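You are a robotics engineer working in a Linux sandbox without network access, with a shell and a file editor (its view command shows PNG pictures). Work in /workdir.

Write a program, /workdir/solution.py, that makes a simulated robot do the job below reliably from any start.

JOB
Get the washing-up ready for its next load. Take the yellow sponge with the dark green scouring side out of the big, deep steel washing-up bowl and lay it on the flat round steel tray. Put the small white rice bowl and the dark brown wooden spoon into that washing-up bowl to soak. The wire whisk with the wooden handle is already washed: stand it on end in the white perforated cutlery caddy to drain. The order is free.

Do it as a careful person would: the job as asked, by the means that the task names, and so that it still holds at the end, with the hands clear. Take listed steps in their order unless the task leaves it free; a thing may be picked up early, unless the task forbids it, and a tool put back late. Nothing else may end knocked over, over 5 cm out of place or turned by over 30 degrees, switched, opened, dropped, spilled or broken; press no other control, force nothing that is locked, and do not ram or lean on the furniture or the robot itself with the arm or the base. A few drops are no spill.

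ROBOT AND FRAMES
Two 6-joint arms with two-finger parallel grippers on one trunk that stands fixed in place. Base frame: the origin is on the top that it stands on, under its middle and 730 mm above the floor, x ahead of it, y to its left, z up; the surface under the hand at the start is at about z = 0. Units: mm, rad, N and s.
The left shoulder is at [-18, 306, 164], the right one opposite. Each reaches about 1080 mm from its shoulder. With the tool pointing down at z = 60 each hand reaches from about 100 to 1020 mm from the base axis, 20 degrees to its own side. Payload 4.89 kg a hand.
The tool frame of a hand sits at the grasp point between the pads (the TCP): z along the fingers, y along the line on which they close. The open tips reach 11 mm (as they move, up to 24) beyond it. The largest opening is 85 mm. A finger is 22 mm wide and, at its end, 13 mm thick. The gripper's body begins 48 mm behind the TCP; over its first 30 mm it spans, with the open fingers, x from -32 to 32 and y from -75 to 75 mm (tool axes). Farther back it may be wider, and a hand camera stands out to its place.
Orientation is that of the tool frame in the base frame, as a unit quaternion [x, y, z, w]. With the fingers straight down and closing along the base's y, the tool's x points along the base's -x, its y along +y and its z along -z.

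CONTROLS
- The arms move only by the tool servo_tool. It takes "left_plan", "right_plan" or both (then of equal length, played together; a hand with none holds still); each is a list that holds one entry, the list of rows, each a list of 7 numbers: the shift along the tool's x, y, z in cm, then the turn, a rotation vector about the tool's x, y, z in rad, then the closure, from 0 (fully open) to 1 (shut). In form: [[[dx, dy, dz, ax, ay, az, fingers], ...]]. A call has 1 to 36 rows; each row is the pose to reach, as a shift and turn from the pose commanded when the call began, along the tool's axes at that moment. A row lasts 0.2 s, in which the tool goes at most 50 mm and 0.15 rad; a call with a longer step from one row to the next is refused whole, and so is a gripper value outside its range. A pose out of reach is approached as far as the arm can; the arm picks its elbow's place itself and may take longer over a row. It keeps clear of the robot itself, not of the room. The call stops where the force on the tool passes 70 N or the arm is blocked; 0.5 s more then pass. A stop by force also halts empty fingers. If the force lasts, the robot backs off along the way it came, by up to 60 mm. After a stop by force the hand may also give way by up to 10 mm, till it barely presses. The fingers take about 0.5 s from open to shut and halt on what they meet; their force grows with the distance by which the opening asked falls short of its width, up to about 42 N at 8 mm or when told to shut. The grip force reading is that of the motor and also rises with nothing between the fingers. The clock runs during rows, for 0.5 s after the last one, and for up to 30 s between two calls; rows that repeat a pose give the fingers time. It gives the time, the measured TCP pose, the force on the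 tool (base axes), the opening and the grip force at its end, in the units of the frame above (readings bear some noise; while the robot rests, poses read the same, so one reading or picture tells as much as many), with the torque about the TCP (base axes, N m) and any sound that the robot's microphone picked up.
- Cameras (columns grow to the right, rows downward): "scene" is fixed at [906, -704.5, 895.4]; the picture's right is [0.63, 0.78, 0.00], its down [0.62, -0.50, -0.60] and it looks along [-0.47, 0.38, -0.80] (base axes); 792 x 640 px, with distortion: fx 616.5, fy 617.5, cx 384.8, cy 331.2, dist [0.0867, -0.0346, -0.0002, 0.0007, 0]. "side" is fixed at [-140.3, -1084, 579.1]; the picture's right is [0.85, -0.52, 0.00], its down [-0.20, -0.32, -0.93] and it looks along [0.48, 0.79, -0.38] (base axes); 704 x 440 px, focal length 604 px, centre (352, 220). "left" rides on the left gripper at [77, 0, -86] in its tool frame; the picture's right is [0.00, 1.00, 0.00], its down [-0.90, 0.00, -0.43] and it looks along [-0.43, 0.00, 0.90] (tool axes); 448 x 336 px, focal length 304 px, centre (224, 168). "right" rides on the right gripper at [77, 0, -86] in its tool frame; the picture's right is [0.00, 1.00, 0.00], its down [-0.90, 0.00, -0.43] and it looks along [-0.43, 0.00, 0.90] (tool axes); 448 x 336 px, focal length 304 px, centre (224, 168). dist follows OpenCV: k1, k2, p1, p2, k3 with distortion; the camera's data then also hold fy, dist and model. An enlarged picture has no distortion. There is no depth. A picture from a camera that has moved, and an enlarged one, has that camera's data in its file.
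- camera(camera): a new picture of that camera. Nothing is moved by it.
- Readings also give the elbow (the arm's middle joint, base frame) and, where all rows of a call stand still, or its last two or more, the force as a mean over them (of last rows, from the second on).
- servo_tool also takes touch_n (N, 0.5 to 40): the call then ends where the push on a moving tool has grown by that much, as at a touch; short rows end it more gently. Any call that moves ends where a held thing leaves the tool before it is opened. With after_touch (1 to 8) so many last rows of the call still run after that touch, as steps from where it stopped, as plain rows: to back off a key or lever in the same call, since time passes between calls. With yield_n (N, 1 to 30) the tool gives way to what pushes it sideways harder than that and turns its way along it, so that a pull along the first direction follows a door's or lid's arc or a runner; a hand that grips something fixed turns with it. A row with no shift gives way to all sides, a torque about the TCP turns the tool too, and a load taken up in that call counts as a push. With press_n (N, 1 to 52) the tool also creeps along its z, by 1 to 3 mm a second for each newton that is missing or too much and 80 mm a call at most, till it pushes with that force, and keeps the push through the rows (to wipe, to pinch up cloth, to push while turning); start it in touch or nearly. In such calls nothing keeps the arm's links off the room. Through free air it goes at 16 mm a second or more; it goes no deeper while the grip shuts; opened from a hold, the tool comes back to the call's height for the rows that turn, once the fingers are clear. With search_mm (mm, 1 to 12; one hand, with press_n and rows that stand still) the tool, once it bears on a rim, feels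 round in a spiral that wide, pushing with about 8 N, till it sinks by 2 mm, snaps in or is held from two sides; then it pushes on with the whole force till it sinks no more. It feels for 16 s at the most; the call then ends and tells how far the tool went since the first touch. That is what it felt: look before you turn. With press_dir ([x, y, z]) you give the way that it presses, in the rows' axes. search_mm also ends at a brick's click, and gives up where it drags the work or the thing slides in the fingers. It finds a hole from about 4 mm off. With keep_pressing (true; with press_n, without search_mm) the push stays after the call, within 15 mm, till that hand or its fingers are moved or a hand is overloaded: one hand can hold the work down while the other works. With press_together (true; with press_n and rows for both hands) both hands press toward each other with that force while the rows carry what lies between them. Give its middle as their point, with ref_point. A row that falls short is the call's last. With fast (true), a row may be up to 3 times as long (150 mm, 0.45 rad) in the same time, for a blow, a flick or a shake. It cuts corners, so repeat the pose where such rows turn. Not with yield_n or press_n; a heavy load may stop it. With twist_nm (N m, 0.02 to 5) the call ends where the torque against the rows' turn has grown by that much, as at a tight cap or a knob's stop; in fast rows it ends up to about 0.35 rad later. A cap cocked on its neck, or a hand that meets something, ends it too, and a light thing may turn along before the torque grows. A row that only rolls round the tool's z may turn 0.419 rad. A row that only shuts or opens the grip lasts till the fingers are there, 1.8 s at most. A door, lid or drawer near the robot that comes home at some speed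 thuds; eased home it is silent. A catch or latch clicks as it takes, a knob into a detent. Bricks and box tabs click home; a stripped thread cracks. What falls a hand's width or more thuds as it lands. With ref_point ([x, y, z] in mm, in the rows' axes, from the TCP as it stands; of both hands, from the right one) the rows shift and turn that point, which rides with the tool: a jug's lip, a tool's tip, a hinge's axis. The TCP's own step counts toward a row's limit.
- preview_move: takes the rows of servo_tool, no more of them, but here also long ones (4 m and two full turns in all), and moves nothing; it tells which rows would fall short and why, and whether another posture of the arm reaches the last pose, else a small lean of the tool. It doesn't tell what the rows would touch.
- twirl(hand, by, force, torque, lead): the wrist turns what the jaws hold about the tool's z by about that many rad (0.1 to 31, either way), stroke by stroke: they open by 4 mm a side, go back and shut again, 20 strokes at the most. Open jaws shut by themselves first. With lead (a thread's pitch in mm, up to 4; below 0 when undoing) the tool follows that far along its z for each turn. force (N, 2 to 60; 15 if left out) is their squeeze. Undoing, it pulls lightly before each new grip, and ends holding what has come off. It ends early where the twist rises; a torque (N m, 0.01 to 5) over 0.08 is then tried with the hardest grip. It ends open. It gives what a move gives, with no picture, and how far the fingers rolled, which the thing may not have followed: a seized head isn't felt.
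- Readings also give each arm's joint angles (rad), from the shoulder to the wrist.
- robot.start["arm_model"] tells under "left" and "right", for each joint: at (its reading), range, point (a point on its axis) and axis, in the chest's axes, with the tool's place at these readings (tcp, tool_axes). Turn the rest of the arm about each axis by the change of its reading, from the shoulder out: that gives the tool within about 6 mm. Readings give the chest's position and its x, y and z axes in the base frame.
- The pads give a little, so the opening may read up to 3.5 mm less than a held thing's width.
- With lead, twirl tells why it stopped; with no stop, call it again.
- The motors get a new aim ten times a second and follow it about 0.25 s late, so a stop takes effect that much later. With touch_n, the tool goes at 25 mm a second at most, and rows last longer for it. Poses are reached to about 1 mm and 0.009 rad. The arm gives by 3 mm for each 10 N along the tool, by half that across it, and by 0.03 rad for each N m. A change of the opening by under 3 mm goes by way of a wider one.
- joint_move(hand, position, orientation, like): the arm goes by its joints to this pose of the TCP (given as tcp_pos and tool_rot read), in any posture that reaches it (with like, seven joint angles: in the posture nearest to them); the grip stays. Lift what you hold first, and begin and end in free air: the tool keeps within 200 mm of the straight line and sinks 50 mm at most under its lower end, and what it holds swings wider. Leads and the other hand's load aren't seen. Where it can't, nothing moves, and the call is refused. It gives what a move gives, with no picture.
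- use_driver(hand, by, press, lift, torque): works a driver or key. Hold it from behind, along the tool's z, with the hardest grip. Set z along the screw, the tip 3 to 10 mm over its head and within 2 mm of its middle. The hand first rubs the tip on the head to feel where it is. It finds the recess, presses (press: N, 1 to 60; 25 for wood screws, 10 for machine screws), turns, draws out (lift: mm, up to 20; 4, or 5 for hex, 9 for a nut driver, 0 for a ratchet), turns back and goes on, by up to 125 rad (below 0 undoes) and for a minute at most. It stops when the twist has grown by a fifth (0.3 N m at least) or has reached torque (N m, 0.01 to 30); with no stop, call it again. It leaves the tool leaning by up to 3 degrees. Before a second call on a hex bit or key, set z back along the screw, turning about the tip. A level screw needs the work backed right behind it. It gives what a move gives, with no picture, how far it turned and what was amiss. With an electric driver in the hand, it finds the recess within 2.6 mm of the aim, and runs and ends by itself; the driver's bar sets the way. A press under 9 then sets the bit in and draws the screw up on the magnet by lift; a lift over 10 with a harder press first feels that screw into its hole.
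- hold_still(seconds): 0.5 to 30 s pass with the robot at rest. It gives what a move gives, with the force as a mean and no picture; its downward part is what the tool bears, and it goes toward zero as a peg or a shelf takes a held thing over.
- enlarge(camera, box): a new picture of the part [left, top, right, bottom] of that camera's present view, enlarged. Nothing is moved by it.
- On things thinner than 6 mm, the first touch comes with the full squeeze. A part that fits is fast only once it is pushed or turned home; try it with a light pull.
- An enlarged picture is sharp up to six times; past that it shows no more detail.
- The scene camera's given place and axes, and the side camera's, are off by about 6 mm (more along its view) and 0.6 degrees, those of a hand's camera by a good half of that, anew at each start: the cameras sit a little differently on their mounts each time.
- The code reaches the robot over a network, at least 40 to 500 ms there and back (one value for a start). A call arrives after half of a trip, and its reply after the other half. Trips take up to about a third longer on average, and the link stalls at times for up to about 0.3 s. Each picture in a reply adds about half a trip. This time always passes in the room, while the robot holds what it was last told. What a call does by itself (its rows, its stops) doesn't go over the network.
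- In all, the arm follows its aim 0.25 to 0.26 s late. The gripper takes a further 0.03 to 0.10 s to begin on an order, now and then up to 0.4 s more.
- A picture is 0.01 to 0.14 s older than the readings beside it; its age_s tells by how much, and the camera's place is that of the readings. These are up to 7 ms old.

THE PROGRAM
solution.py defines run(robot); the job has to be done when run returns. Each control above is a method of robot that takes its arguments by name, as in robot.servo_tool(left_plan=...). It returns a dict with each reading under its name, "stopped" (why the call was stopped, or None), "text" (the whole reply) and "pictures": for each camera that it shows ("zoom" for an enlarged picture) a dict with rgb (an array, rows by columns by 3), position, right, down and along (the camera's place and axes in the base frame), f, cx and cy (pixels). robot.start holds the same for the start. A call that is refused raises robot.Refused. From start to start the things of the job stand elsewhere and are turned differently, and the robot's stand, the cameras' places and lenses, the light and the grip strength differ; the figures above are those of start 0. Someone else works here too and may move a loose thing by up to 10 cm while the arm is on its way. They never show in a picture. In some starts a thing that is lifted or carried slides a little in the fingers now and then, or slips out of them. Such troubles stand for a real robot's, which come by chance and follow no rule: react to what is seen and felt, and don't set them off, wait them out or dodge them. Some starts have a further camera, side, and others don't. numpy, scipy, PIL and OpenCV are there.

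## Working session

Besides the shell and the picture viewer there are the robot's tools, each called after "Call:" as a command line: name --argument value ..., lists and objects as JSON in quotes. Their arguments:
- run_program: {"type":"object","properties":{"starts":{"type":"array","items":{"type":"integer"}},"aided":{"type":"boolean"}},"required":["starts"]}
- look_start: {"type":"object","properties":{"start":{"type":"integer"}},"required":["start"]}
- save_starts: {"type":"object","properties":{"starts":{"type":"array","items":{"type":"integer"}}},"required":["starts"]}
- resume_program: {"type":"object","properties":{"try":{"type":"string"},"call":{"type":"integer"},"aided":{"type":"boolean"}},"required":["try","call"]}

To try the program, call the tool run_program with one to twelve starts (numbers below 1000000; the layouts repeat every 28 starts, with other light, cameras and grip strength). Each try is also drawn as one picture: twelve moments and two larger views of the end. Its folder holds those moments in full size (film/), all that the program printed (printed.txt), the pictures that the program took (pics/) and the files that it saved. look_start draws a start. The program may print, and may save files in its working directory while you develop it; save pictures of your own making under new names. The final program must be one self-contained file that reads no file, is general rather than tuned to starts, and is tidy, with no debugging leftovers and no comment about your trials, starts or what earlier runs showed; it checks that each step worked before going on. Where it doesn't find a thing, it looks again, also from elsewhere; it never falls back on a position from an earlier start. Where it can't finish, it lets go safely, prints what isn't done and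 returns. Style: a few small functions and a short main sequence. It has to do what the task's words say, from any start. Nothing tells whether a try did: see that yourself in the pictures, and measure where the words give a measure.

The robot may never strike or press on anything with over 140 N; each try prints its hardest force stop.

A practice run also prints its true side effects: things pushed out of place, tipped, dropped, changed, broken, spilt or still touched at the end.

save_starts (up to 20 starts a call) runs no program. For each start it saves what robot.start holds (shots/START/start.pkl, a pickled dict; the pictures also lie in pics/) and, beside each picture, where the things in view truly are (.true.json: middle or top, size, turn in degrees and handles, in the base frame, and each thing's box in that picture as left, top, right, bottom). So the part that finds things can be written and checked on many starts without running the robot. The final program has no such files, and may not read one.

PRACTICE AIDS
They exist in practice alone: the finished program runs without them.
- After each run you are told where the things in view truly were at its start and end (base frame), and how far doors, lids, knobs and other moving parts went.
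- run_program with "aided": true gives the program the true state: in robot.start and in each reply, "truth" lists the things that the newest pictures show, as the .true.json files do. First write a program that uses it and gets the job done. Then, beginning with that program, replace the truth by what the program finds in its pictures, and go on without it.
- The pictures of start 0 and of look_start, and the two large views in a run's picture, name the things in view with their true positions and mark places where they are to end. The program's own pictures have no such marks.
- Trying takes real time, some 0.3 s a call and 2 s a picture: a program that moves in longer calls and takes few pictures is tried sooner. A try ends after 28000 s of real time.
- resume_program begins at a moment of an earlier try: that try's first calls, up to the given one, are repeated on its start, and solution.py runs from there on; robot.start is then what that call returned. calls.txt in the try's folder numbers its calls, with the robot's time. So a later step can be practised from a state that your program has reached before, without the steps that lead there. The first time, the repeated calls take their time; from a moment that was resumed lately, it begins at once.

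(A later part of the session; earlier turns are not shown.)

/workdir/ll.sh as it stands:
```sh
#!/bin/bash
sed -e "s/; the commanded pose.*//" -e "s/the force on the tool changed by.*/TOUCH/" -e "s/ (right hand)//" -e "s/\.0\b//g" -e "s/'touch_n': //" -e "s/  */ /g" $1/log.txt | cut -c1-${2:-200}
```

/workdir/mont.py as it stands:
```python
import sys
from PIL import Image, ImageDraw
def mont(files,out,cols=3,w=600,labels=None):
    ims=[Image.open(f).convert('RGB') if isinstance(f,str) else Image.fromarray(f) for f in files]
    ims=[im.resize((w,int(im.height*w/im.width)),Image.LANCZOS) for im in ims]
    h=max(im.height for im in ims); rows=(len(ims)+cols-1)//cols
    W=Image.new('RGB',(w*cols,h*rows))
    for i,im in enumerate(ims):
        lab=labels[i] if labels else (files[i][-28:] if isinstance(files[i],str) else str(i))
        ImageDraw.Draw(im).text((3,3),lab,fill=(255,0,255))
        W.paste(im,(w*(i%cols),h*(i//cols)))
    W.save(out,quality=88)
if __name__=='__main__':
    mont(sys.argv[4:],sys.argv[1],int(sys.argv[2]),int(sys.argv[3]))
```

```bash
cd /workdir && cat src/a_geom.py src/b_arm.py
```

```text
"""Get the washing-up ready: sponge onto the tray, spoon and rice bowl into the basin, whisk into the caddy.

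The right hand does the work. It finds each thing in its pictures, chooses a grasp and a resting place that keep
the arm clear of everything else, and looks again afterwards. Units are mm, rad and N; poses are 4 x 4 matrices.
"""
from collections import Counter, namedtuple
from contextlib import suppress
from functools import cache, cached_property
from itertools import product

import cv2
import numpy as np
from scipy.fft import fft2, ifft2
from scipy.optimize import approx_fprime, least_squares
from scipy.spatial.transform import Rotation

X, Y, Z = np.eye(3)
DESTINATION = {'sponge': 'tray', 'spoon': 'basin', 'bowl': 'basin', 'whisk': 'caddy'}
BYSTANDERS = ('jug', 'cup')


class Retry(Exception):
    """A step did not go as planned; the things have to be looked at again."""


class Stuck(Retry):
    """A thing does not show or cannot be got at; that may change once the others have been moved."""


# ---------------------------------------------------------------- geometry

def frame(origin, x=X, z=Z):
    """The pose at origin with this z axis and its x axis as near to x as can be."""
    z = unit(z)
    y = unit(np.cross(z, x))
    pose = np.eye(4)
    pose[:3] = np.column_stack([np.cross(y, z), y, z, origin])
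    return pose


def shift(x=0.0, y=0.0, z=0.0):
    pose = np.eye(4)
    pose[:3, 3] = x, y, z
    return pose


def turn(axis, degrees):
    pose = np.eye(4)
    pose[:3, :3] = cv2.Rodrigues(axis * np.radians(degrees))[0]
    return pose


def length(v):
    return np.sqrt(dot(v, v))


def unit(v):
    return v / (length(v)[..., None] + 1e-12)


def dot(a, b):
    return np.einsum('...i,...i', a, b)


def placed(pose, points):
    """Points given in a pose's axes (or in those of many poses), in the base frame."""
    return points @ np.swapaxes(pose[..., :3, :3], -1, -2) + pose[..., None, :3, 3]


def segment_distance(points, a, b):
    along = np.clip(dot(points - a, b - a) / dot(b - a, b - a), 0, 1)
    return length(points - a - along[..., None] * (b - a))


def circle(radius, count, z=0.0):
    angle = np.linspace(0, 2 * np.pi, count, endpoint=False)
    return np.column_stack([radius * np.cos(angle), radius * np.sin(angle), np.full(count, z)])


# ---------------------------------------------------------------- the shapes of the things

# Each shape is a profile of (radius, z) swept round the z axis, or round a core of half these sizes in x and y.
# Vessels stand on their z = 0 and leave out their floors. The fitting may be anywhere on the basin's wall; the
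# caddy's ledge makes room for its hook, the jug's for its handle. The spoon and the whisk run along z from the end
# of the handle, with x up; the standing whisk may lean any way. The sponge runs along x and is green toward -y.
PROFILES = {
    'basin': [(129, 3), (152, 139), (167, 139), (167, 130), (156, 128), (131, 3)],
    'fitting': [(110, 20), (110, 72), (126, 72)],
    'tray': [(122, 12), (142, 41), (149, 41), (135, 12)],
    'caddy': [(3, 3), (4, 107), (18, 107), (10, 103), (7, 3)],
    'bowl': [(30, 0), (33, 9), (50, 24), (62, 44), (68, 61), (63, 61), (46, 27)],
    'jug': [(45, 0), (62, 40), (100, 50), (100, 146), (0, 146)],
    'cup': [(38, 0), (48, 114), (0, 114)],
    'spoon': [(5, 0), (4, 150), (13, 168), (13, 186), (4, 200)],
    'whisk': [(7, 0), (9, 45), (7, 85), (3, 86), (3, 104), (10, 140), (9, 178)],
    'standing whisk': [(30, 107), (60, 165), (40, 182), (0, 184)],
    'sponge': [(-4, -36), (12, -36), (12, 36), (-4, 36)],
}
CORES = {'caddy': (30, 30), 'sponge': (46, 4)}
BORDER = 250


@cache
def distance_table(name):
    drawing = np.ones((3 * BORDER, 3 * BORDER), np.uint8)
    cv2.polylines(drawing, [np.array(PROFILES[name], np.int32) + BORDER], False, 0)
    return cv2.distanceTransform(drawing, cv2.DIST_L2, cv2.DIST_MASK_PRECISE)


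def radius_round(points, core):
    out = np.abs(points) - core
    return length(np.maximum(out, 0)) + np.minimum(np.maximum(out[..., 0], out[..., 1]), 0)


def distance_to(name, pose, points):
    """How far points are from the surface of a thing."""
    local = (points - pose[:3, 3]) @ pose[:3, :3]
    radius = radius_round(local[..., :2], CORES.get(name, 0))
    row, column = (np.clip(value + BORDER + 0.5, 0, 3 * BORDER - 1).astype(int) for value in (local[..., 2], radius))
    return distance_table(name)[row, column]


def stands(whisk):
    return abs(whisk[2, 2]) > 0.7


def lies_flat(sponge):
    return abs(sponge[2, 1]) > 0.7


@cache
def balls_of(name):
    """Balls (x, y, z, radius) that cover a thing that can be carried."""
    radius, z = np.transpose(PROFILES[name])
    if name == 'bowl':
        return np.array([(*point, 4) for r, h in zip(radius[1:5], z[1:5]) for point in circle(r - 3, 20, h - 3)])
    if name == 'sponge':
        return np.array([(x, 0, h, 15) for x, h in product(range(-44, 45, 22), (-22, 0, 22))])
    return np.array([(0, 0, h, np.interp(h, z, radius)) for h in np.linspace(5, z[-1] - 7, 22)])


# ---------------------------------------------------------------- the right arm and the room it needs

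SHOULDER = np.array([60.0, -420.0, 164.0])
UPPER_ARM, FOREARM, SIDEWAYS, WRIST, HAND = 425.0, 392.0, 134.0, 100.0, 242.0
JOINT_LOW = np.array([-2.0, -0.85, 0.35, -1.05, 0.45, -2.95])
JOINT_HIGH = np.array([2.4, 1.85, 2.78, 4.6, 2.7, 2.95])
MAST = [(0 * Z, 35 * Z, 56), (95 * (Z - X), 95 * Z + 55 * X, 40), (100 * Z, 1000 * Z - 210 * X, 24)]
COMPASS = circle(1, 16)
NO_LOAD = np.zeros((0, 4))


def headings(angle):
    zero = np.zeros_like(angle)
    return np.stack([np.cos(angle), np.sin(angle), zero], -1), np.stack([-np.sin(angle), np.cos(angle), zero], -1)


def joints_of(poses):
    """The six joint angles for tool poses, elbow up; NaN where a pose is out of reach."""
    x, z = poses[..., :3, 0], poses[..., :3, 2]
    wrist = poses[..., :3, 3] - HAND * z - SHOULDER
    with np.errstate(invalid='ignore'):
        pan = np.arctan2(wrist[..., 1], wrist[..., 0]) - np.arcsin(SIDEWAYS / length(wrist[..., :2]))
        ahead, side = headings(pan)
        link = unit(np.cross(z, side))
        out, up = dot(wrist - WRIST * link, ahead), (wrist - WRIST * link)[..., 2]
        bend = np.arccos((out ** 2 + up ** 2 - UPPER_ARM ** 2 - FOREARM ** 2) / (2 * UPPER_ARM * FOREARM))
        lift = np.arctan2(out, up) - np.arctan2(FOREARM * np.sin(bend), UPPER_ARM + FOREARM * np.cos(bend))
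        pitch = lift + bend - np.arctan2(-link[..., 2], dot(link, ahead))
        roll = np.arctan2(dot(x, np.cross(link, z)), -dot(x, link))
        return np.stack([pan, lift, bend, pitch, np.arccos(dot(z, side)), roll], -1)


def skeleton(joints):
    """For rows of joint angles: the shoulder's axis, the elbow, the forearm's end, the wrist link and the tool."""
    lift, bend, pitch, swing, roll = joints.T[1:, :, None]
    ahead, side = headings(joints[:, 0])
    elbow = SHOULDER + UPPER_ARM * (np.sin(lift) * ahead + np.cos(lift) * Z)
    end = elbow + FOREARM * (np.sin(lift + bend) * ahead + np.cos(lift + bend) * Z)
    link = np.cos(lift + bend - pitch) * ahead - np.sin(lift + bend - pitch) * Z
    z = np.cos(swing) * side + np.sin(swing) * np.cross(side, link)
    x = np.sin(roll) * np.cross(link, z) - np.cos(roll) * link
    tool = np.tile(np.eye(4), (len(joints), 1, 1))
    tool[:, :3] = np.stack([x, np.cross(z, x), z, end + SIDEWAYS * side + WRIST * link + HAND * z], -1)
    return side, elbow, end, link, tool


def own_links(side, elbow):
    """The arm's base, shoulder and upper arm as (end, end, radius)."""
    return [(SHOULDER * (1, 1, 0), SHOULDER, 75), (SHOULDER, SHOULDER + 145 * side, 65),
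            (SHOULDER + 138 * side, elbow + 138 * side, 55)]


def tip_reach(gap):
    """How far the fingertips stand beyond the TCP at this opening."""
    return np.sqrt(57 ** 2 - (gap / 2 - 5) ** 2) - 33


@cache
def hand_balls(gap):
    """Balls (x, y, z, radius) in the tool's axes that cover the hand; the first twelve are the pads."""
    tip = tip_reach(gap)
    pads = [(x, s * (gap / 2 + 6.5), tip - back, 6.5) for s, x, back in product((-1, 1), (-5, 5), (6, 18, 30))]
    knuckles = [(0, s * (gap / 2 + 17), tip - 52, 15) for s in (-1, 1)]
    links = [(x, s * (69 - k), -43 - 9 * k, 8) for s, x, k in product((-1, 1), (-6, 6), range(6))]
    body = [(0, 0, -72, 27), (0, -18, -82, 28), (0, 18, -82, 28), (0, 0, -95, 37), (0, -48, -88, 14), (0, 48, -88, 14),
            (-42, 0, -100, 24), (81, 0, -101, 23), (55, 0, -118, 15)]
    wrist = [(0, 0, -back, 42 if back < 200 else 47) for back in range(122, 273, 25)]
    return np.array(pads + knuckles + links + body + wrist)


def straight(a, b, step=40.0):
    """Poses from a (left out) to b along a line, in steps that a row may take."""
    twist = Rotation.from_matrix(a[:3, :3].T @ b[:3, :3]).as_rotvec()
    count = int(max(length(b[:3, 3] - a[:3, 3]) / step, length(twist) / 0.12)) + 1
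    share = np.linspace(0, 1, count + 1)[1:, None]
    poses = np.tile(np.eye(4), (count, 1, 1))
    poses[:, :3, :3] = a[:3, :3] @ Rotation.from_rotvec(share * twist).as_matrix()
    poses[:, :3, 3] = a[:3, 3] + share * (b[:3, 3] - a[:3, 3])
    return poses


def swung(a, b):
    """Poses from a (left out) to b with the joints turning evenly, in steps that a row may take."""
    ends = joints_of(np.array([a, b]))
    if np.isnan(ends).any():
        return straight(a, b)
    poses = skeleton(np.linspace(*ends, 301))[-1]
    turns = Rotation.from_matrix(np.swapaxes(poses[:-1, :3, :3], 1, 2) @ poses[1:, :3, :3]).magnitude()
    rows = np.cumsum(np.maximum(length(np.diff(poses[:, :3, 3], axis=0)) / 36, turns / 0.11))
    return poses[1:][np.minimum(np.searchsorted(rows, np.linspace(0, rows[-1], int(rows[-1]) + 2)[1:]), 299)]


def tucked(pose):
    """The pose with the same heading of the arm in which the hand hangs close to the shoulder."""
    pan, *_, roll = joints_of(pose)
    return skeleton(np.array([[pan, -0.7, 2.1, 1.4, np.pi / 2, roll]]))[-1][0]


def lowest(poses, load=NO_LOAD):
    """The height of the lowest point of the hand and its load."""
    balls = np.vstack([hand_balls(40), load])
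    return (placed(poses, balls[:, :3])[..., 2] - balls[:, 3]).min(axis=-1)


class Room:
    """What the arm has to keep clear of: the things, save the one that it is handling, and the robot itself."""

    def __init__(self, things, handled=None):
        self.things = {'standing whisk' if name == 'whisk' and stands(pose) else name: pose
                       for name, pose in things.items() if name != handled}
        if 'basin' in self.things and handled != 'sponge':
            self.things['fitting'] = things['basin']
        extents = [COMPASS @ SHOULDER + 100, COMPASS @ Z + 50]
        for name, pose in things.items():
            radius, z = np.transpose(PROFILES[name])
            if name not in BYSTANDERS:
                extents += list(placed(pose, np.outer(z, Z)) @ COMPASS.T + radius[:, None] + max(CORES.get(name, [0])))
        self.extent = np.max(extents, axis=0)
        self.middle = 2 * (self.extent @ COMPASS)[:2] / len(COMPASS)

    def clutter_height(self, points):
        """How high other things may stand: the farther outside the area that the job's things take up, the higher."""
        outside = (points @ COMPASS.T - self.extent).max(axis=-1)
        return np.interp(outside, (40, 100, 180, 260), (0, 130, 150, 300))

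    def clearance(self, points):
        """How far each of these points is from the nearest thing, up to 99."""
        distances = [distance_to(name, pose, points) for name, pose in self.things.items()]
        return np.min([np.full(points.shape[:-1], 99), *distances], axis=0)

    def hides(self, points, eye):
        """For each of these points, whether a thing stands between it and the eye (or each of many eyes)."""
        return self.clearance(np.linspace(points, eye + 0 * points, 70)[4:]).min(axis=0) < 5

    def margins(self, poses, gap, load):
        """For each tool pose, the free distances of the arm and of its load (balls in the tool's axes) from each
        thing, from the table and from the robot; -99 where the pose is out of reach."""
        joints = joints_of(poses.reshape(-1, 4, 4))
        reached = np.all((joints > JOINT_LOW) & (joints < JOINT_HIGH), axis=1)
        side, elbow, end, link, tool = (part[:, None] for part in skeleton(joints[reached]))
        hand, steps = hand_balls(gap), np.linspace(0, 1, 5)[:, None]
        arm = np.concatenate([placed(tool[:, 0], hand[:, :3]), end + (175 * steps - 20) * side,
                              end + SIDEWAYS * side + (80 * steps - 30) * link], axis=1)
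        radii, fore = np.r_[hand[:, 3], np.full(10, 47)], len(hand) - 4
        margins = [(arm[..., 2] - radii - self.clutter_height(arm))[:, 12:],
                   segment_distance(arm[:, :fore], elbow, end) - radii[:fore] - 55,
                   segment_distance(elbow + steps * (end - elbow), *MAST[-1][:2]) - 100]
        margins += [distance_to(name, pose, SHOULDER + 142 * side - 55 * Z * (name == 'caddy')) - 52
                    for name, pose in self.things.items()]
        for points, sizes, respect in ((arm, radii, 22), (placed(tool[:, 0], load[:, :3]), load[:, 3], 0)):
            margins += [distance_to(name, pose, points) - sizes for name, pose in self.things.items()]
            margins += [segment_distance(points, a, b) - sizes - radius - respect
                        for a, b, radius in own_links(side, elbow)]
            margins += [segment_distance(points, a, b) - sizes - radius for a, b, radius in MAST]
        free = np.full((len(joints), len(margins)), -99.0)
        free[reached] = np.column_stack([margin.min(axis=1, initial=99) for margin in margins])
        return free.reshape(*poses.shape[:-2], -1)

    def cost(self, path, gap, load=NO_LOAD, sliding=False):
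        """What it costs to pass things so closely along a path of poses (or of stacks of poses).
        What slides may keep touching what it touches at first."""
        margins = self.margins(np.asarray(path), gap, load)
        free = margins.min(axis=0) + sliding * np.clip(5 - margins[0], 0, 20)
        return np.where(free < 2, np.inf, np.interp(free, (2, 6, 10, 14, 18), (85, 29, 13, 3, 0))).sum(axis=-1)

    def route(self, start, goal, gap, load=NO_LOAD):
        """The lowest clear way between two poses in free air."""
        detours = [], [frame((480, -330, 380), -X, -Z)], [tucked(start), tucked(goal)]
        rises = sorted(product((0, 50, 110, 200), repeat=2), key=sum)
        needed = np.minimum(self.margins(np.array([start, goal]), gap, load).min(axis=0) - 4, 12)
        floor = min(lowest(start, load), lowest(goal, load), 200) - 15
        for detour, (up, down) in product(detours, rises):
            stops = [shift(z=up) @ start, *detour, shift(z=down) @ goal]
            way = np.concatenate([straight(start, stops[0]), *map(swung, stops, stops[1:]), straight(stops[-1], goal)])
            if np.all(self.margins(way, gap, load) >= needed) and lowest(way, load).min() > floor:
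                return way
        raise Retry('no clear way for the arm')
```

```bash
cd /workdir && cat src/c_plan.py
```

```text
# ---------------------------------------------------------------- how to take a thing and where to put it

FLOOR = 3.0
CARRY_HEIGHT = 170.0
HALF_THICKNESS = {'spoon': 3.0, 'whisk': 8.5}
# How far a vessel may be pushed aside, and how far off its middle and how high the shut hand meets its inner wall.
NUDGE = 29.0
INNER_WALLS = {'basin': (137, 142), 'tray': (120, 44), 'caddy': (20, 101)}

# The tool's pose in the axes of the held thing, the opening to come with, what speaks against it, the opening to
# close to, and how the closing fingers move the thing.
Grasp = namedtuple('Grasp', 'pose gap cost squeeze twist', defaults=(0, np.eye(4)))
# What speaks against it, the grasp, and the tool's pose at which to let go.
Plan = namedtuple('Plan', 'cost grasp end')
NO_PLAN = Plan(np.inf, None, None)


def cheapest(plans):
    return min(plans, key=lambda plan: plan.cost)


def tool_for(grasp, pose):
    """Where the tool has to be to close on a thing that lies at this pose."""
    return pose @ grasp.twist @ grasp.pose


def pinches(name, places, pitches, gap, skew=0):
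    """Grasps across a lying spoon or whisk, with the fingertips just above what it lies on.
    The places along it and the pitches of the hand each come with their cost."""
    for along, pitch, spin in product(places, pitches, (0, 180)):
        tool = shift(z=along) @ turn(Y, pitch) @ frame(np.zeros(3), Z, -X) @ turn(Z, spin) @ shift(z=6 - tip_reach(gap))
        tips = placed(tool, hand_balls(gap)[:12, :3])[:, 0].min() - 6.5
        cost = places[along] + pitches[pitch] + abs(skew) / 2
        yield Grasp(shift(x=1 - HALF_THICKNESS[name] - tips) @ tool, gap, cost,
                    twist=shift(z=along) @ turn(X, skew) @ shift(z=-along))


def grasps_of(name, pose):
    """The ways to take a thing. The whisk is best taken by its neck, so that it can be stood on its handle."""
    if name == 'spoon':
        return [*pinches(name, {115: 0, 95: 2, 135: 2, 75: 12, 55: 36, 35: 60},
                         {0: 0, -12: 6, 12: 6, -24: 16, 24: 16, -36: 32, 36: 32}, 28)]
    if name == 'whisk':
        return [*pinches(name, {96: 0}, {-45: 0, -38: 5, -52: 3}, 24),
                *pinches(name, {30: 150, 45: 155}, {35: 0, 45: 4, 25: 5, 15: 14, 0: 30}, 34)]
    if name == 'bowl':
        return [Grasp(turn(Z, angle) @ shift(61, 0, 47) @ turn(Y, lean) @ frame(np.zeros(3), Y, -Z) @ turn(Z, spin)
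                      @ shift(z=-12), 36, abs(lean - 10))
                for angle, lean, spin in product(range(0, 360, 15), (10, 2, 22), (0, 180))]
    top, gap, squeeze, rolls = frame((0, 0, 39), X, -Z), 60, 12, [0]
    if lies_flat(pose):
        top = frame(np.zeros(3), X, -Y * np.sign(pose[2, 1])) @ shift(z=-6)
        gap, squeeze, rolls = 85, 55, [0, -8, 8, -16, 16]
    return [Grasp(shift(x=along) @ top @ turn(Z, spin) @ turn(X, roll) @ turn(Y, pitch) @ shift(y=roll / 3), gap,
                  abs(along) / 2 + abs(pitch) + abs(roll), squeeze)
            for along, pitch, roll, spin in product((0, -12, 12, -24, 24), (0, -15, 15), rolls, (0, 180))]


def resting_places(name, things):
    """Places as (pose of the thing from which it is felt down, cost); the high ones are for a crowded basin."""
    vessel = shift(z=FLOOR) @ things[DESTINATION[name]]
    for yaw in range(0, 360, 15):
        there = vessel @ turn(Z, yaw)
        if name == 'spoon':
            spots = (28, 3, 0), (42, 3, 12), (14, 3, 30), (62, 80, 200)
            for (aside, height, cost), side, pitch in product(spots, (-1, 1), (0, -12, 12, -24)):
                middle = there @ shift(0, side * aside, height + 95 * abs(np.sin(np.radians(pitch))))
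                over_bowl = np.interp(length((middle - things.get('bowl', np.eye(4)))[:2, 3]), (60, 95), (300, 0))
                yield middle @ turn(Y, -pitch) @ frame((-100, 0, 0), Z, X), cost + abs(pitch) + over_bowl
        elif name == 'bowl':
            for (aside, height, cost), spin in product(((34, 0, 0), (24, 0, 10), (34, 16, 90)), range(0, 360, 20)):
                yield there @ shift(aside, 0, height) @ turn(Z, spin), cost
        elif name == 'whisk':
            yield from ((there @ end, 0) for end in (shift(x=-7), shift(z=178) @ turn(X, 180)))
        elif lies_flat(things[name]):
            yield there @ shift(z=14) @ turn(X, 90 * np.sign(things[name][2, 1])), 0
        else:
            yield there @ shift(y=-35) @ turn(X, -50) @ shift(y=-16, z=36), 0


def withdrawn(name, tool):
    """Where the open hand goes before it rises. It turns upright to let a leaning sponge slide off the finger."""
    if name == 'sponge' and abs(tool[2, 1]) > 0.5:
        side = np.sign(tool[2, 1])
        return tool @ shift(0, -12 * side, -8) @ turn(X, 30 * side)
    return tool @ shift(z=-45) if name == 'whisk' else tool


def raised(tool, load=NO_LOAD):
    """The pose above this one (or above each of many) at which the hand and its load pass over everything."""
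    high = tool.copy()
    high[..., 2, 3] += np.maximum(CARRY_HEIGHT - lowest(tool, load), 20)
    return high


def way_up(tool, load=NO_LOAD):
    return np.linspace(tool, raised(tool, load), 10)


def load_of(name, grasp):
    balls = balls_of(name)
    return np.column_stack([placed(np.linalg.inv(grasp.pose), balls[:, :3]), balls[:, 3]])


def repeats(tools, tried):
    """The cost of doing again what has failed before."""
    return sum(30 * (length(((tools - tool) @ shift(z=-100))[..., :3, 3]) < 16) for tool in tried)


def lift_cost(room, name, pose, grasp):
    """The cost of lifting a thing that lies partly under another's rim or would come close to the arm."""
    balls, load = balls_of(name), load_of(name, grasp)
    rising = placed(pose, balls[:, :3]) + np.arange(15, 150, 4)[:, None, None] * Z
    snags = np.any(room.clearance(rising) < balls[:, 3] - 1)
    return 90 * snags + room.cost([raised(pose @ grasp.pose, load)], grasp.gap, load)


def clear_grasps(room, pose, grasps, tried):
    """The grasps for which there is room, with all their costs, the cheapest first."""
    tools = [tool_for(grasp, pose) for grasp in grasps]
    costs = [grasp.cost + room.cost(way_up(tool), grasp.gap) + repeats(tool, tried)
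             for grasp, tool in zip(grasps, tools)]
    return [grasps[k]._replace(cost=costs[k]) for k in np.argsort(costs) if costs[k] < np.inf]


def best_place(name, things, grasp, tried):
    """The cheapest way to put the thing down from this grasp, as (cost with that of the grasp, tool pose)."""
    poses, costs = map(np.array, zip(*resting_places(name, things)))
    room, tools, load, start = Room(things, name), poses @ grasp.pose, load_of(name, grasp), things[name] @ grasp.pose
    costs = costs + 3 * np.nan_to_num(np.abs(joints_of(tools) - joints_of(start))[:, 3:].sum(axis=1))
    costs += 0.04 * length((tools @ shift(z=-HAND))[:, :2, 3] - room.middle) + repeats(tools, tried)
    few = np.argsort(costs + room.cost([tools], grasp.gap, load))[:16]
    leaving = way_up(np.array([withdrawn(name, tool) for tool in tools[few]]))
    costs = costs[few] + room.cost(way_up(tools[few], load), grasp.gap, load) + room.cost(leaving, grasp.gap) / 2
    return grasp.cost + costs.min(), tools[few[np.argmin(costs)]]


def plan_carry(name, things, tried):
    """The cheapest way to take the thing to where it belongs."""
    room, plans = Room(things, name), [NO_PLAN]
    for rank, grasp in enumerate(clear_grasps(room, things[name], grasps_of(name, things[name]), tried)[:30]):
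        if rank >= 6 and cheapest(plans) is not NO_PLAN:
            break
        cost, place = best_place(name, things, grasp, tried)
        plans.append(Plan(cost + lift_cost(room, name, things[name], grasp), grasp, place))
    return cheapest(plans)


def awkwardness(room, name, pose, tried, limit=np.inf):
    """The cost of the best way to take a thing at this pose, of those that have less than limit against them."""
    grasps = clear_grasps(room, pose, [grasp for grasp in grasps_of(name, pose) if grasp.cost < limit], tried)
    return min((grasp.cost + lift_cost(room, name, pose, grasp) for grasp in grasps[:3]), default=np.inf)


def drag_grasps(name):
    """Grasps for a drag, anywhere along the thing, for which the fingers may also come down askew."""
    radius, z = np.transpose(PROFILES[name])
    pitches = {pitch: abs(pitch) / 2 for pitch in range(-54, 55, 18)}
    for along, skew in product(range(10, z[-1] - 5, 18), (0, -20, 20, -38, 38, -52, 52)):
        width, slant = 2 * np.interp([along - 12, along, along + 12], z, radius).max(), np.radians(abs(skew))
        gap = round(width / np.cos(slant) + 22 * np.tan(slant) + 12)
        yield from pinches(name, {along: abs(along - 70) / 5 + 60 * (along > 0.68 * z[-1])}, pitches, gap, skew)


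def drag_goals(room, name, pose):
    """Poses to which a thing could be slid and turned, each with the cost of that and of taking it there.
    Where it cannot be taken yet, the more open place is the better."""
    points = balls_of(name)[:, :3]
    middle = placed(pose, points).mean(axis=0)
    moves = np.vstack([0 * X, circle(55, 12), circle(110, 12), circle(190, 2)]) @ pose[:3, 2::-1].T * (1, 1, 0)
    for move, angle in list(product(moves, (0, -40, 40, -80, 80)))[1:]:
        goal = shift(*middle + move) @ turn(Z, angle) @ shift(*-middle) @ pose
        outside = room.clutter_height(placed(goal, points) + 0.5 * move).max()
        crowding = 400 - 3 * room.clearance(placed(goal, points) + 50 * Z).mean()
        effort = length(move) / 6 + abs(angle) / 4 + 3 * outside
        yield effort + min(awkwardness(room, name, goal, [], 20), crowding), goal


def can_close(room, name, pose, grasp):
    """Whether the thing would swing in line with the closing fingers. It needs room for that, and it jams between
    fingers that are far askew, or under the raised corner of one that is both askew and pitched."""
    skew, corner_height = abs(grasp.twist[2, 1]), 22 * abs(grasp.pose[2, 2])
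    has_room = room.clearance(placed(pose @ grasp.twist, balls_of(name)[:, :3])).min() > 5
    return skew == 0 or (skew < 0.7 and corner_height <= HALF_THICKNESS[name] and has_room)


def rakes(name, pose, grasp):
    """Ways to push the thing aside with the finger that comes down beside it for this grasp, without closing."""
    rake = Grasp(grasp.twist @ grasp.pose, grasp.gap, grasp.cost + 110, grasp.gap)
    up, across, along = placed(rake.pose, hand_balls(rake.gap)[:12, :3]).T
    beside = (up < up.min() + 4) & (along > 0) & (along < PROFILES[name][-1][1])
    sides = np.unique(np.sign(across[beside]))
    return [Plan(rake.cost, rake, pose @ shift(y=-55 * side) @ rake.pose) for side in sides]


def plan_drag(name, things, tried):
    """The cheapest way to slide a spoon or whisk that is awkward to take to where it is easy, gripped or raked."""
    room, pose, best = Room(things, name), things[name], NO_PLAN
    grasps = clear_grasps(room, pose, [*drag_grasps(name)], tried)
    grips = [grasp for grasp in grasps if can_close(room, name, pose, grasp)]
    plans = [Plan(grasp.cost + rest, grasp, goal @ grasp.pose)
             for (rest, goal), grasp in product(drag_goals(room, name, pose), grips[:20])]
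    plans += [plan for grasp in grasps for plan in rakes(name, pose, grasp)]
    for cost, grasp, end in sorted(plans, key=lambda plan: plan.cost):
        if cost < best.cost:
            start = tool_for(grasp, pose)
            cost += room.cost([start, *straight(start, end, 12)], grasp.gap, load_of(name, grasp), sliding=True)
            best = cheapest([best, Plan(cost + room.cost(way_up(end), grasp.gap), grasp, end)])
    return best


def nudges(vessel, pose):
    """Ways to push a vessel along from within, as its new pose and the shut hand's way in, out and back."""
    radius, height = INNER_WALLS[vessel]
    for heading, spin in product(range(0, 360, 30), (0, 180)):
        there, tool = pose @ turn(Z, heading), frame((radius, 0, height), X, -Z) @ turn(Z, spin)
        yield shift(*NUDGE * there[:3, 0]) @ pose, [there @ shift(x=out) @ tool for out in (-14, NUDGE, NUDGE - 14)]


def plan_nudge(name, things, vessels):
    """The vessel that is most in the way of a thing outside it, and the hand's way to push it aside."""
    column = placed(things[name], balls_of(name)[:, :3]) + np.arange(10, 140, 30)[:, None, None] * Z
    room, options = Room(things, name), []
    for vessel in vessels:
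        if length((column.mean(axis=(0, 1)) - things[vessel][:3, 3])[:2]) < 0.7 * INNER_WALLS[vessel][0]:
            continue
        others = Room({other: pose for other, pose in things.items() if other not in DESTINATION}, vessel)
        wall = np.vstack([circle(radius + max(CORES.get(vessel, [0])), 90, z) for radius, z in PROFILES[vessel]])
        for pose, way in nudges(vessel, things[vessel]):
            after, outline = Room({**things, vessel: pose}, name), placed(pose, wall)
            gain = (after.clearance(column) - room.clearance(column)).mean()
            if gain > 2 and others.clearance(outline).min() > 5 and length((outline - SHOULDER)[:, :2]).min() > 130:
                cost = room.cost(way_up(way[0]), 0) + after.cost(way_up(way[2]), 0)
                options.append((gain - cost / 80, vessel, way))
    merit, vessel, way = max(options, key=lambda option: option[0], default=(0, None, None))
    if merit <= 0:
        raise Stuck(f'there is no room to move the {name}')
    return vessel, way
```

```bash
cd /workdir && ./ll.sh runs/052_start1045 200 | sed -n 140,260p | cut -c1-150; ls runs/052_start1045 runs/052_start1045/film; cat runs/052_start1045/printed.txt; cat src/shim_log.py
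```

```text
== locate bowl
 194 26 [144.6, -211.4, 249.9] F [-0.4, 0.8, 0] gap 84.6 0 
 PIC 21 [ 114. -218. 359.] mount [ 2 -1 -4]
 see bowl 1.4 [136, -232, 0] yaw 0
 see spoon 13.9 [299, -128, 3] yaw -89 slope 0
 PLAN plan_carry bowl 38 ([61, 16, 59], 36, 'skew', 0, 0, 'tilt', 10, [632, -425, 62]) 1.5s
== take bowl
 202 17 [198.9, -213.8, 197.2] F [-0.2, 0.7, 0.1] gap 36.5 0 
 206 17 {4} [195.9, -216.6, 113.6] F [-0.4, -0.5, -0.4] gap 36.5 0 
== confirm bowl
 PIC 22 [ 193. -140. 197.] mount [ 2 -1 -4]
 see bowl 2.1 [138, -236, 0] yaw 0
 209.1 10 {4} [198, -218.5, 68.3] F [-0.6, 0.7, -0.7] gap 36.5 0.1 
 211.6 9 {3} [198.6, -220.7, 58.1] F [0.3, 0.5, 0.6] gap 36.5 0.1 
 213 3 [198, -220.5, 60] F [-3.3, 0.8, 8.5] gap 6.3 42.7 
 215.7 10 [194.1, -223.4, 226.9] F [5.8, 2.4, -7.8] gap 13.3 42.7 
== put
 219.9 18 [631.2, -421.2, 213.8] F [0.8, 0.9, -2.4] gap 3.3 39.7 
!! RETRY in put the arm did not arrive
!! RETRY in advance the arm did not arrive
== recover
 221.2 3 [631.2, -421, 213.7] F [-0.1, 0.1, -2.1] gap 3.3 39.1 
 222.5 3 [631.5, -422.2, 233.5] F [0.2, 0.9, -2] gap 3.3 38.6 
 226.8 18 [201.4, -222.3, 225.5] F [18, 6.2, 1.4] gap 3.3 39.2 
 228.1 31 {4} [201.5, -220.6, 221.1] F [4.1, 1.6, 1.5] gap 3.3 39.1 stopped in row 3: TOUCH
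 230.4 3 [201.5, -220.6, 221.6] F [-0.3, 0, -0.1] gap 35.9 0 ['heard: thud']
 231.7 3 [200.8, -221.9, 240.5] F [-0.3, 1.8, 0.1] gap 35.9 0.1 
== advance bowl False
== locate basin
 236 17 [575, -434.9, 338.8] F [-0.2, 0.1, 0] gap 85.1 0.1 
 PIC 23 [ 598. -411. 448.] mount [ 2 -1 -4]
 see basin 1.4 [602, -420, 0] yaw 0
== locate bowl
 243.2 26 [171.6, -230.3, 248.5] F [-0.4, -1.1, 0.4] gap 85.1 0 
 PIC 24 [ 141. -237. 357.] mount [ 2 -1 -4]
 see bowl 1.5 [174, -258, 0] yaw 0
 see spoon 15.9 [300, -128, 3] yaw -90 slope 0
 PLAN plan_carry bowl 38 ([55, 32, 59], 36, 'skew', 0, 0, 'tilt', 10, [640, -409, 62]) 1.6s
== take bowl
 250.7 15 [230.6, -226.7, 198.9] F [0.1, -1, 0.7] gap 35.9 0 
 255 18 {4} [228.7, -227, 112.3] F [-0.1, -1, 0] gap 35.9 0.1 
== confirm bowl
 PIC 25 [ 205. -155. 196.] mount [ 2 -1 -4]
 see bowl 2.2 [176, -260, 0] yaw 0
 257.8 9 {4} [230.4, -228.3, 68] F [-0.3, 0.1, -0.3] gap 35.9 0 
 260.1 8 {3} [230.1, -227.9, 59.9] F [-1, -0.1, 1.1] gap 35.9 0.1 
 261.7 3 [229.9, -228.2, 61.8] F [-1.6, -0.4, 8.9] gap 7.1 42.7 
 264.4 10 [226.9, -230, 221] F [-0.5, 0.1, -2.2] gap 4.6 40.3 
== put
 268.5 17 [640.8, -412.2, 227.3] F [0.3, 0.8, -2.6] gap 4.6 40.8 
 274.5 27 {4} [639.5, -407.3, 96.7] F [-0.1, 0.7, -1.4] gap 4.6 40.6 
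 276.4 5 {4} [640.1, -409.4, 79] F [-0.3, 0.4, -1.2] gap 4.6 40.9 stopped in row 5: TOUCH
 277.8 3 [640.2, -409.3, 79.1] F [-0.2, 0.1, 0.3] gap 36 0.1 
 278.9 2 [640.2, -409.3, 79.2] F [0, 0.6, -0.1] gap 36 0.1 
 281 7 [638.1, -408.1, 198] F [-0.3, -0.2, 0.5] gap 36 0.1 
== locate bowl
 283.7 8 [576.6, -452.4, 270.3] F [0.3, 0.1, -0.1] gap 85.3 0 
 PIC 26 [ 578. -421. 379.] mount [ 2 -1 -4]
 see bowl 2.1 [592, -418, 0] yaw 0
== advance spoon False
== locate basin
 286.7 6 [603.3, -451.3, 338.2] F [-0.3, 0.4, -0.3] gap 85.3 0 
 PIC 27 [ 605. -420. 447.] mount [ 2 -1 -4]
 see basin 1.7 [600, -412, 0] yaw 0
 see spoon 6.2 [308, -128, 3] yaw -92 slope 0
== locate spoon
 291.9 16 [326.1, -154.4, 211.1] F [1.1, 0.3, 0] gap 85.3 0 
 PIC 28 [ 307. -131. 320.] mount [ 2 -1 -4]
 see spoon 12 [302, -127, 3] yaw -90 slope 0
 see whisk 21.4 [336, 19, 8] yaw 179
 PLAN plan_carry spoon 455 ([22, 0, 115], 28, 'skew', 0, 0, 'tilt', 0, [651, -375, 127]) 1.3s
== take spoon
 300.9 26 [305.1, -144.6, 192.3] F [-0.1, 0, -0.5] gap 28.4 0 
 306.2 23 {4} [302.7, -145.2, 81.2] F [-0.5, -0.6, 0.1] gap 28.4 0 
== confirm spoon
 PIC 29 [ 304. -222. 166.] mount [ 2 -1 -4]
 see spoon 6.9 [301, -127, 3] yaw -90 slope 0
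 309.4 10 {4} [301.5, -145.1, 34.3] F [1.1, 0.6, 0.5] gap 28.4 0 
 311.9 20 {3} [301.8, -144.8, 23.9] F [0.2, -0.6, -0.6] gap 28.4 0.1 stopped in row 9: TOUCH
 312.9 2 [301.9, -144.9, 24.8] F [-0.5, -1.1, 0] gap 28.4 0.1 
 314.4 3 [301.9, -144.9, 24.8] F [-0.3, -0.7, 0.1] gap 10.2 42.9 
== confirm spoon
 PIC 30 [ 303. -222. 109.] mount [ 2 -1 -4]
 see spoon 9 [303, -127, 3] yaw -90 slope 0
 317.6 10 [302, -145.1, 206.1] F [0, 0.6, 0] gap 10.2 42.5 
 323.3 25 [424.7, -77.8, 225] F [-0.5, -0.4, -0.8] gap 10.2 43.5 
 325 5 {4} [427.6, -77.5, 204.6] F [0, -0.2, -0.2] gap 10.2 42.6 
** DROP 1 [439. -91. 0.]
 326.6 3 [427.7, -77.5, 204.5] F [0.2, -0.3, -0.2] gap 38.3 0.1 ['heard: thud']
!! RETRY in advance test drop
== recover
 328.1 3 [427.7, -77.5, 204.5] F [-0.1, -0.3, -0.4] gap 0 34.7 
 329.6 3 [427.7, -77.5, 204.5] F [0.1, -0.3, -0.2] gap 28 0 
 330.8 3 [428.1, -78.2, 224.9] F [0.4, -0.7, 0] gap 28 0.2 
== advance spoon False
== locate basin
 334.9 15 [583.4, -441.5, 338.1] F [0.2, -0.4, 0.6] gap 85.1 0 
 PIC 31 [ 596. -413. 447.] mount [ 2 -1 -4]
 see basin 1.6 [598, -412, 0] yaw 0
== locate spoon
 340 15 [439.4, -91.1, 211.1] F [-0.2, -0.4, -0.3] gap 85.1 0.2 
 PIC 32 [430. -61. 320.] mount [ 2 -1 -4]
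 see tray 1.3 [584, -102, 0] yaw 0
 see spoon 5.7 [395, -127, 3] yaw 121 slope -0
 see whisk 50.6 [337, 20, 8] yaw 179
 PLAN plan_carry spoon 471 ([22, 0, 135], 28, 'skew', 0, 2, 'tilt', 0, [621, -347, 131]) 1.3s
== take spoon
 350.9 34 [377.8, -95.3, 191.1] F [-0.5, 0, -0.4] gap 27.3 0 
 356.2 23 {4} [374.9, -93.2, 80.6] F [-0.6, -0.3, 0.3] gap 27.3 0.1 
== confirm spoon
 PIC 33 [ 415. -159. 165.] mount [ 2 -1 -4]
 see spoon 5.6 [395, -131, 3] yaw 121 slope -0
 359.5 10 {4} [374.8, -98.2, 33.6] F [0.3, 1, 0.6] gap 27.3 0.1 
 362.3 20 {3} [375.4, -96.7, 23.9] F [-0.2, 0.1, 0.8] gap 27.3 0 stopped in row 11: TOUCH
 363.4 2 [374.8, -98.2, 24.7] F [1, 0.8, -0.1] gap 27.3 0.1 
 364.8 3 [374.8, -98.1, 24.7] F [0.4, -0.4, -0.5] gap 10.3 42.6 
== confirm spoon
 PIC 34 [ 416. -164. 109.] mount [ 2 -1 -4]
 see spoon 9 [395, -131, 3] yaw 121 slope -0
 368.1 11 [376.5, -96.8, 204.1] F [0, -0.2, -0.1] gap 10.3 43 
 373.2 22 [399.5, -164.2, 217.2] F [0.5, -0.8, 0.1] gap 10.3 43 
runs/052_start1045:
calls.txt
film
film.png
log.txt
looks.jsonl
pics
printed.txt
solution.py

runs/052_start1045/film:
00_0s.png
01_34s.png
02_60s.png
03_90s.png
04_113s.png
05_153s.png
06_182s.png
07_232s.png
08_279s.png
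09_356s.png
10_422s.png
11_515s.png
bowl: the bowl has moved
bowl: the arm did not arrive
bowl: the arm did not arrive
spoon: test drop
spoon: test drop
spoon: test drop
spoon: the spoon has moved
All done.


import json,time as _time
LOG=open('log.txt','w',buffering=1); RECORD=open('looks.jsonl','w',buffering=1)
def log(*a): print(*a,file=LOG)
_play=Hand.play
def _logged(self,steps,**k):
    r=_play(self,steps,**k); log('  ',self.state['time'],len(steps),k or '',self.read('tcp_pos'),'F',self.read('contact_force'),'gap',self.read('finger_gap'),self.read('gripper_force'),(r or '')[:90],[l for l in self.state['text'].split('\n') if 'sound' in l or 'heard' in l] or ''); return r
Hand.play=_logged
def brief(name,p): return f"{centre_of(name,p).round().astype(int).tolist()} yaw {np.degrees(np.arctan2(*p[1::-1,2 if name in HALF_THICKNESS else 0])):.0f}"+(f" slope {np.degrees(np.arcsin(p[2,2])):.0f}" if name=='spoon' else '')
_find=find; PIC=[0]
def find(view,name,things):
    p,s=_find(view,name,things)
    if s>=1 or name in WANT: log(f'      see {name} {s:.1f}',brief(name,p) if p is not None else '')
    return p,s
WANT=set()
_snap=Observer.snap
def snap(self):
    p=_snap(self); PIC[0]+=1; log(f'    PIC {PIC[0]}',np.round(p['position']),'mount',MOUNT_ERRORS[self.mount_votes.argmax()])
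    print(json.dumps(dict(gap=self.hand.read('finger_gap'),mount=MOUNT_ERRORS[self.mount_votes.argmax()].tolist(),things={k:v.round(3).tolist() for k,v in self.things.items()})),file=RECORD)
    return p
Observer.snap=snap
def _wrap(cls,fn):
    f=getattr(cls,fn)
    def g(self,*a,**k):
        log('==',fn,*[x for x in a if isinstance(x,(str,int))])
        if fn in('locate','confirm'): WANT.clear(); WANT.add(a[0])
        try: return f(self,*a,**k)
        except Retry as e: log('!! RETRY in',fn,e); raise
    setattr(cls,fn,g)
for _f in ('locate','confirm'): _wrap(Observer,_f)
for _f in ('advance','take','put','drag','recover','make_room'): _wrap(Worker,_f)
def _plan(f):
    def g(name,things,tried):
        t=_time.process_time(); p=f(name,things,tried)
        log('  PLAN',f.__name__,name,f'{p.cost:.0f}',p.grasp and (p.grasp.pose[:3,3].round().tolist(),p.grasp.gap,'skew',round(np.degrees(np.arcsin(p.grasp.twist[2,1]))),round(float(p.grasp.cost)),'tilt',round(np.degrees(np.arccos(-(things[name]@p.grasp.pose)[2,2]))),p.end[:3,3].round().tolist()),f'{_time.process_time()-t:.1f}s'); return p
    return g
plan_carry=_plan(plan_carry); plan_drag=_plan(plan_drag)
```

```bash
cd /workdir && grep -n "" runs/052_start1045/calls.txt | sed -n 55,85p | cut -c1-260; grep -l "did not arrive" runs/*/printed.txt
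```

```text
55:55 157.2 s camera
56:56 160.0 s servo_tool
57:57 162.1 s servo_tool
58:58 163.6 s servo_tool
59:59 166.2 s servo_tool
60:60 170.7 s servo_tool
61:61 172.0 s servo_tool
62:62 173.3 s servo_tool
63:63 177.8 s servo_tool
64:64 179.5 s servo_tool
65:65 180.9 s servo_tool
66:66 182.2 s servo_tool
67:67 186.9 s servo_tool
68:68 187.1 s camera
69:69 194.0 s servo_tool
70:70 194.1 s camera
71:71 202.0 s servo_tool
72:72 206.0 s servo_tool
73:73 206.2 s camera
74:74 209.1 s servo_tool
75:75 211.6 s servo_tool
76:76 213.0 s servo_tool
77:77 215.7 s servo_tool
78:78 219.9 s servo_tool
79:79 221.2 s servo_tool
80:80 222.5 s servo_tool
81:81 226.8 s servo_tool
82:82 228.1 s servo_tool
83:83 230.4 s servo_tool
84:84 231.7 s servo_tool
85:85 236.0 s servo_tool
runs/005_start0/printed.txt
runs/009_start1/printed.txt
runs/014_start20/printed.txt
runs/014_start8/printed.txt
runs/014_start9/printed.txt
runs/016_start2/printed.txt
runs/016_start6/printed.txt
runs/047_start1009/printed.txt
runs/052_start1045/printed.txt
```

```bash
cd /workdir && python3 mont.py /tmp/m.png 2 790 runs/052_start1045/film/05_153s.png runs/052_start1045/film/06_182s.png runs/052_start1045/film/07_232s.png runs/052_start1045/film/08_279s.png
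```

```text
(no output)
```

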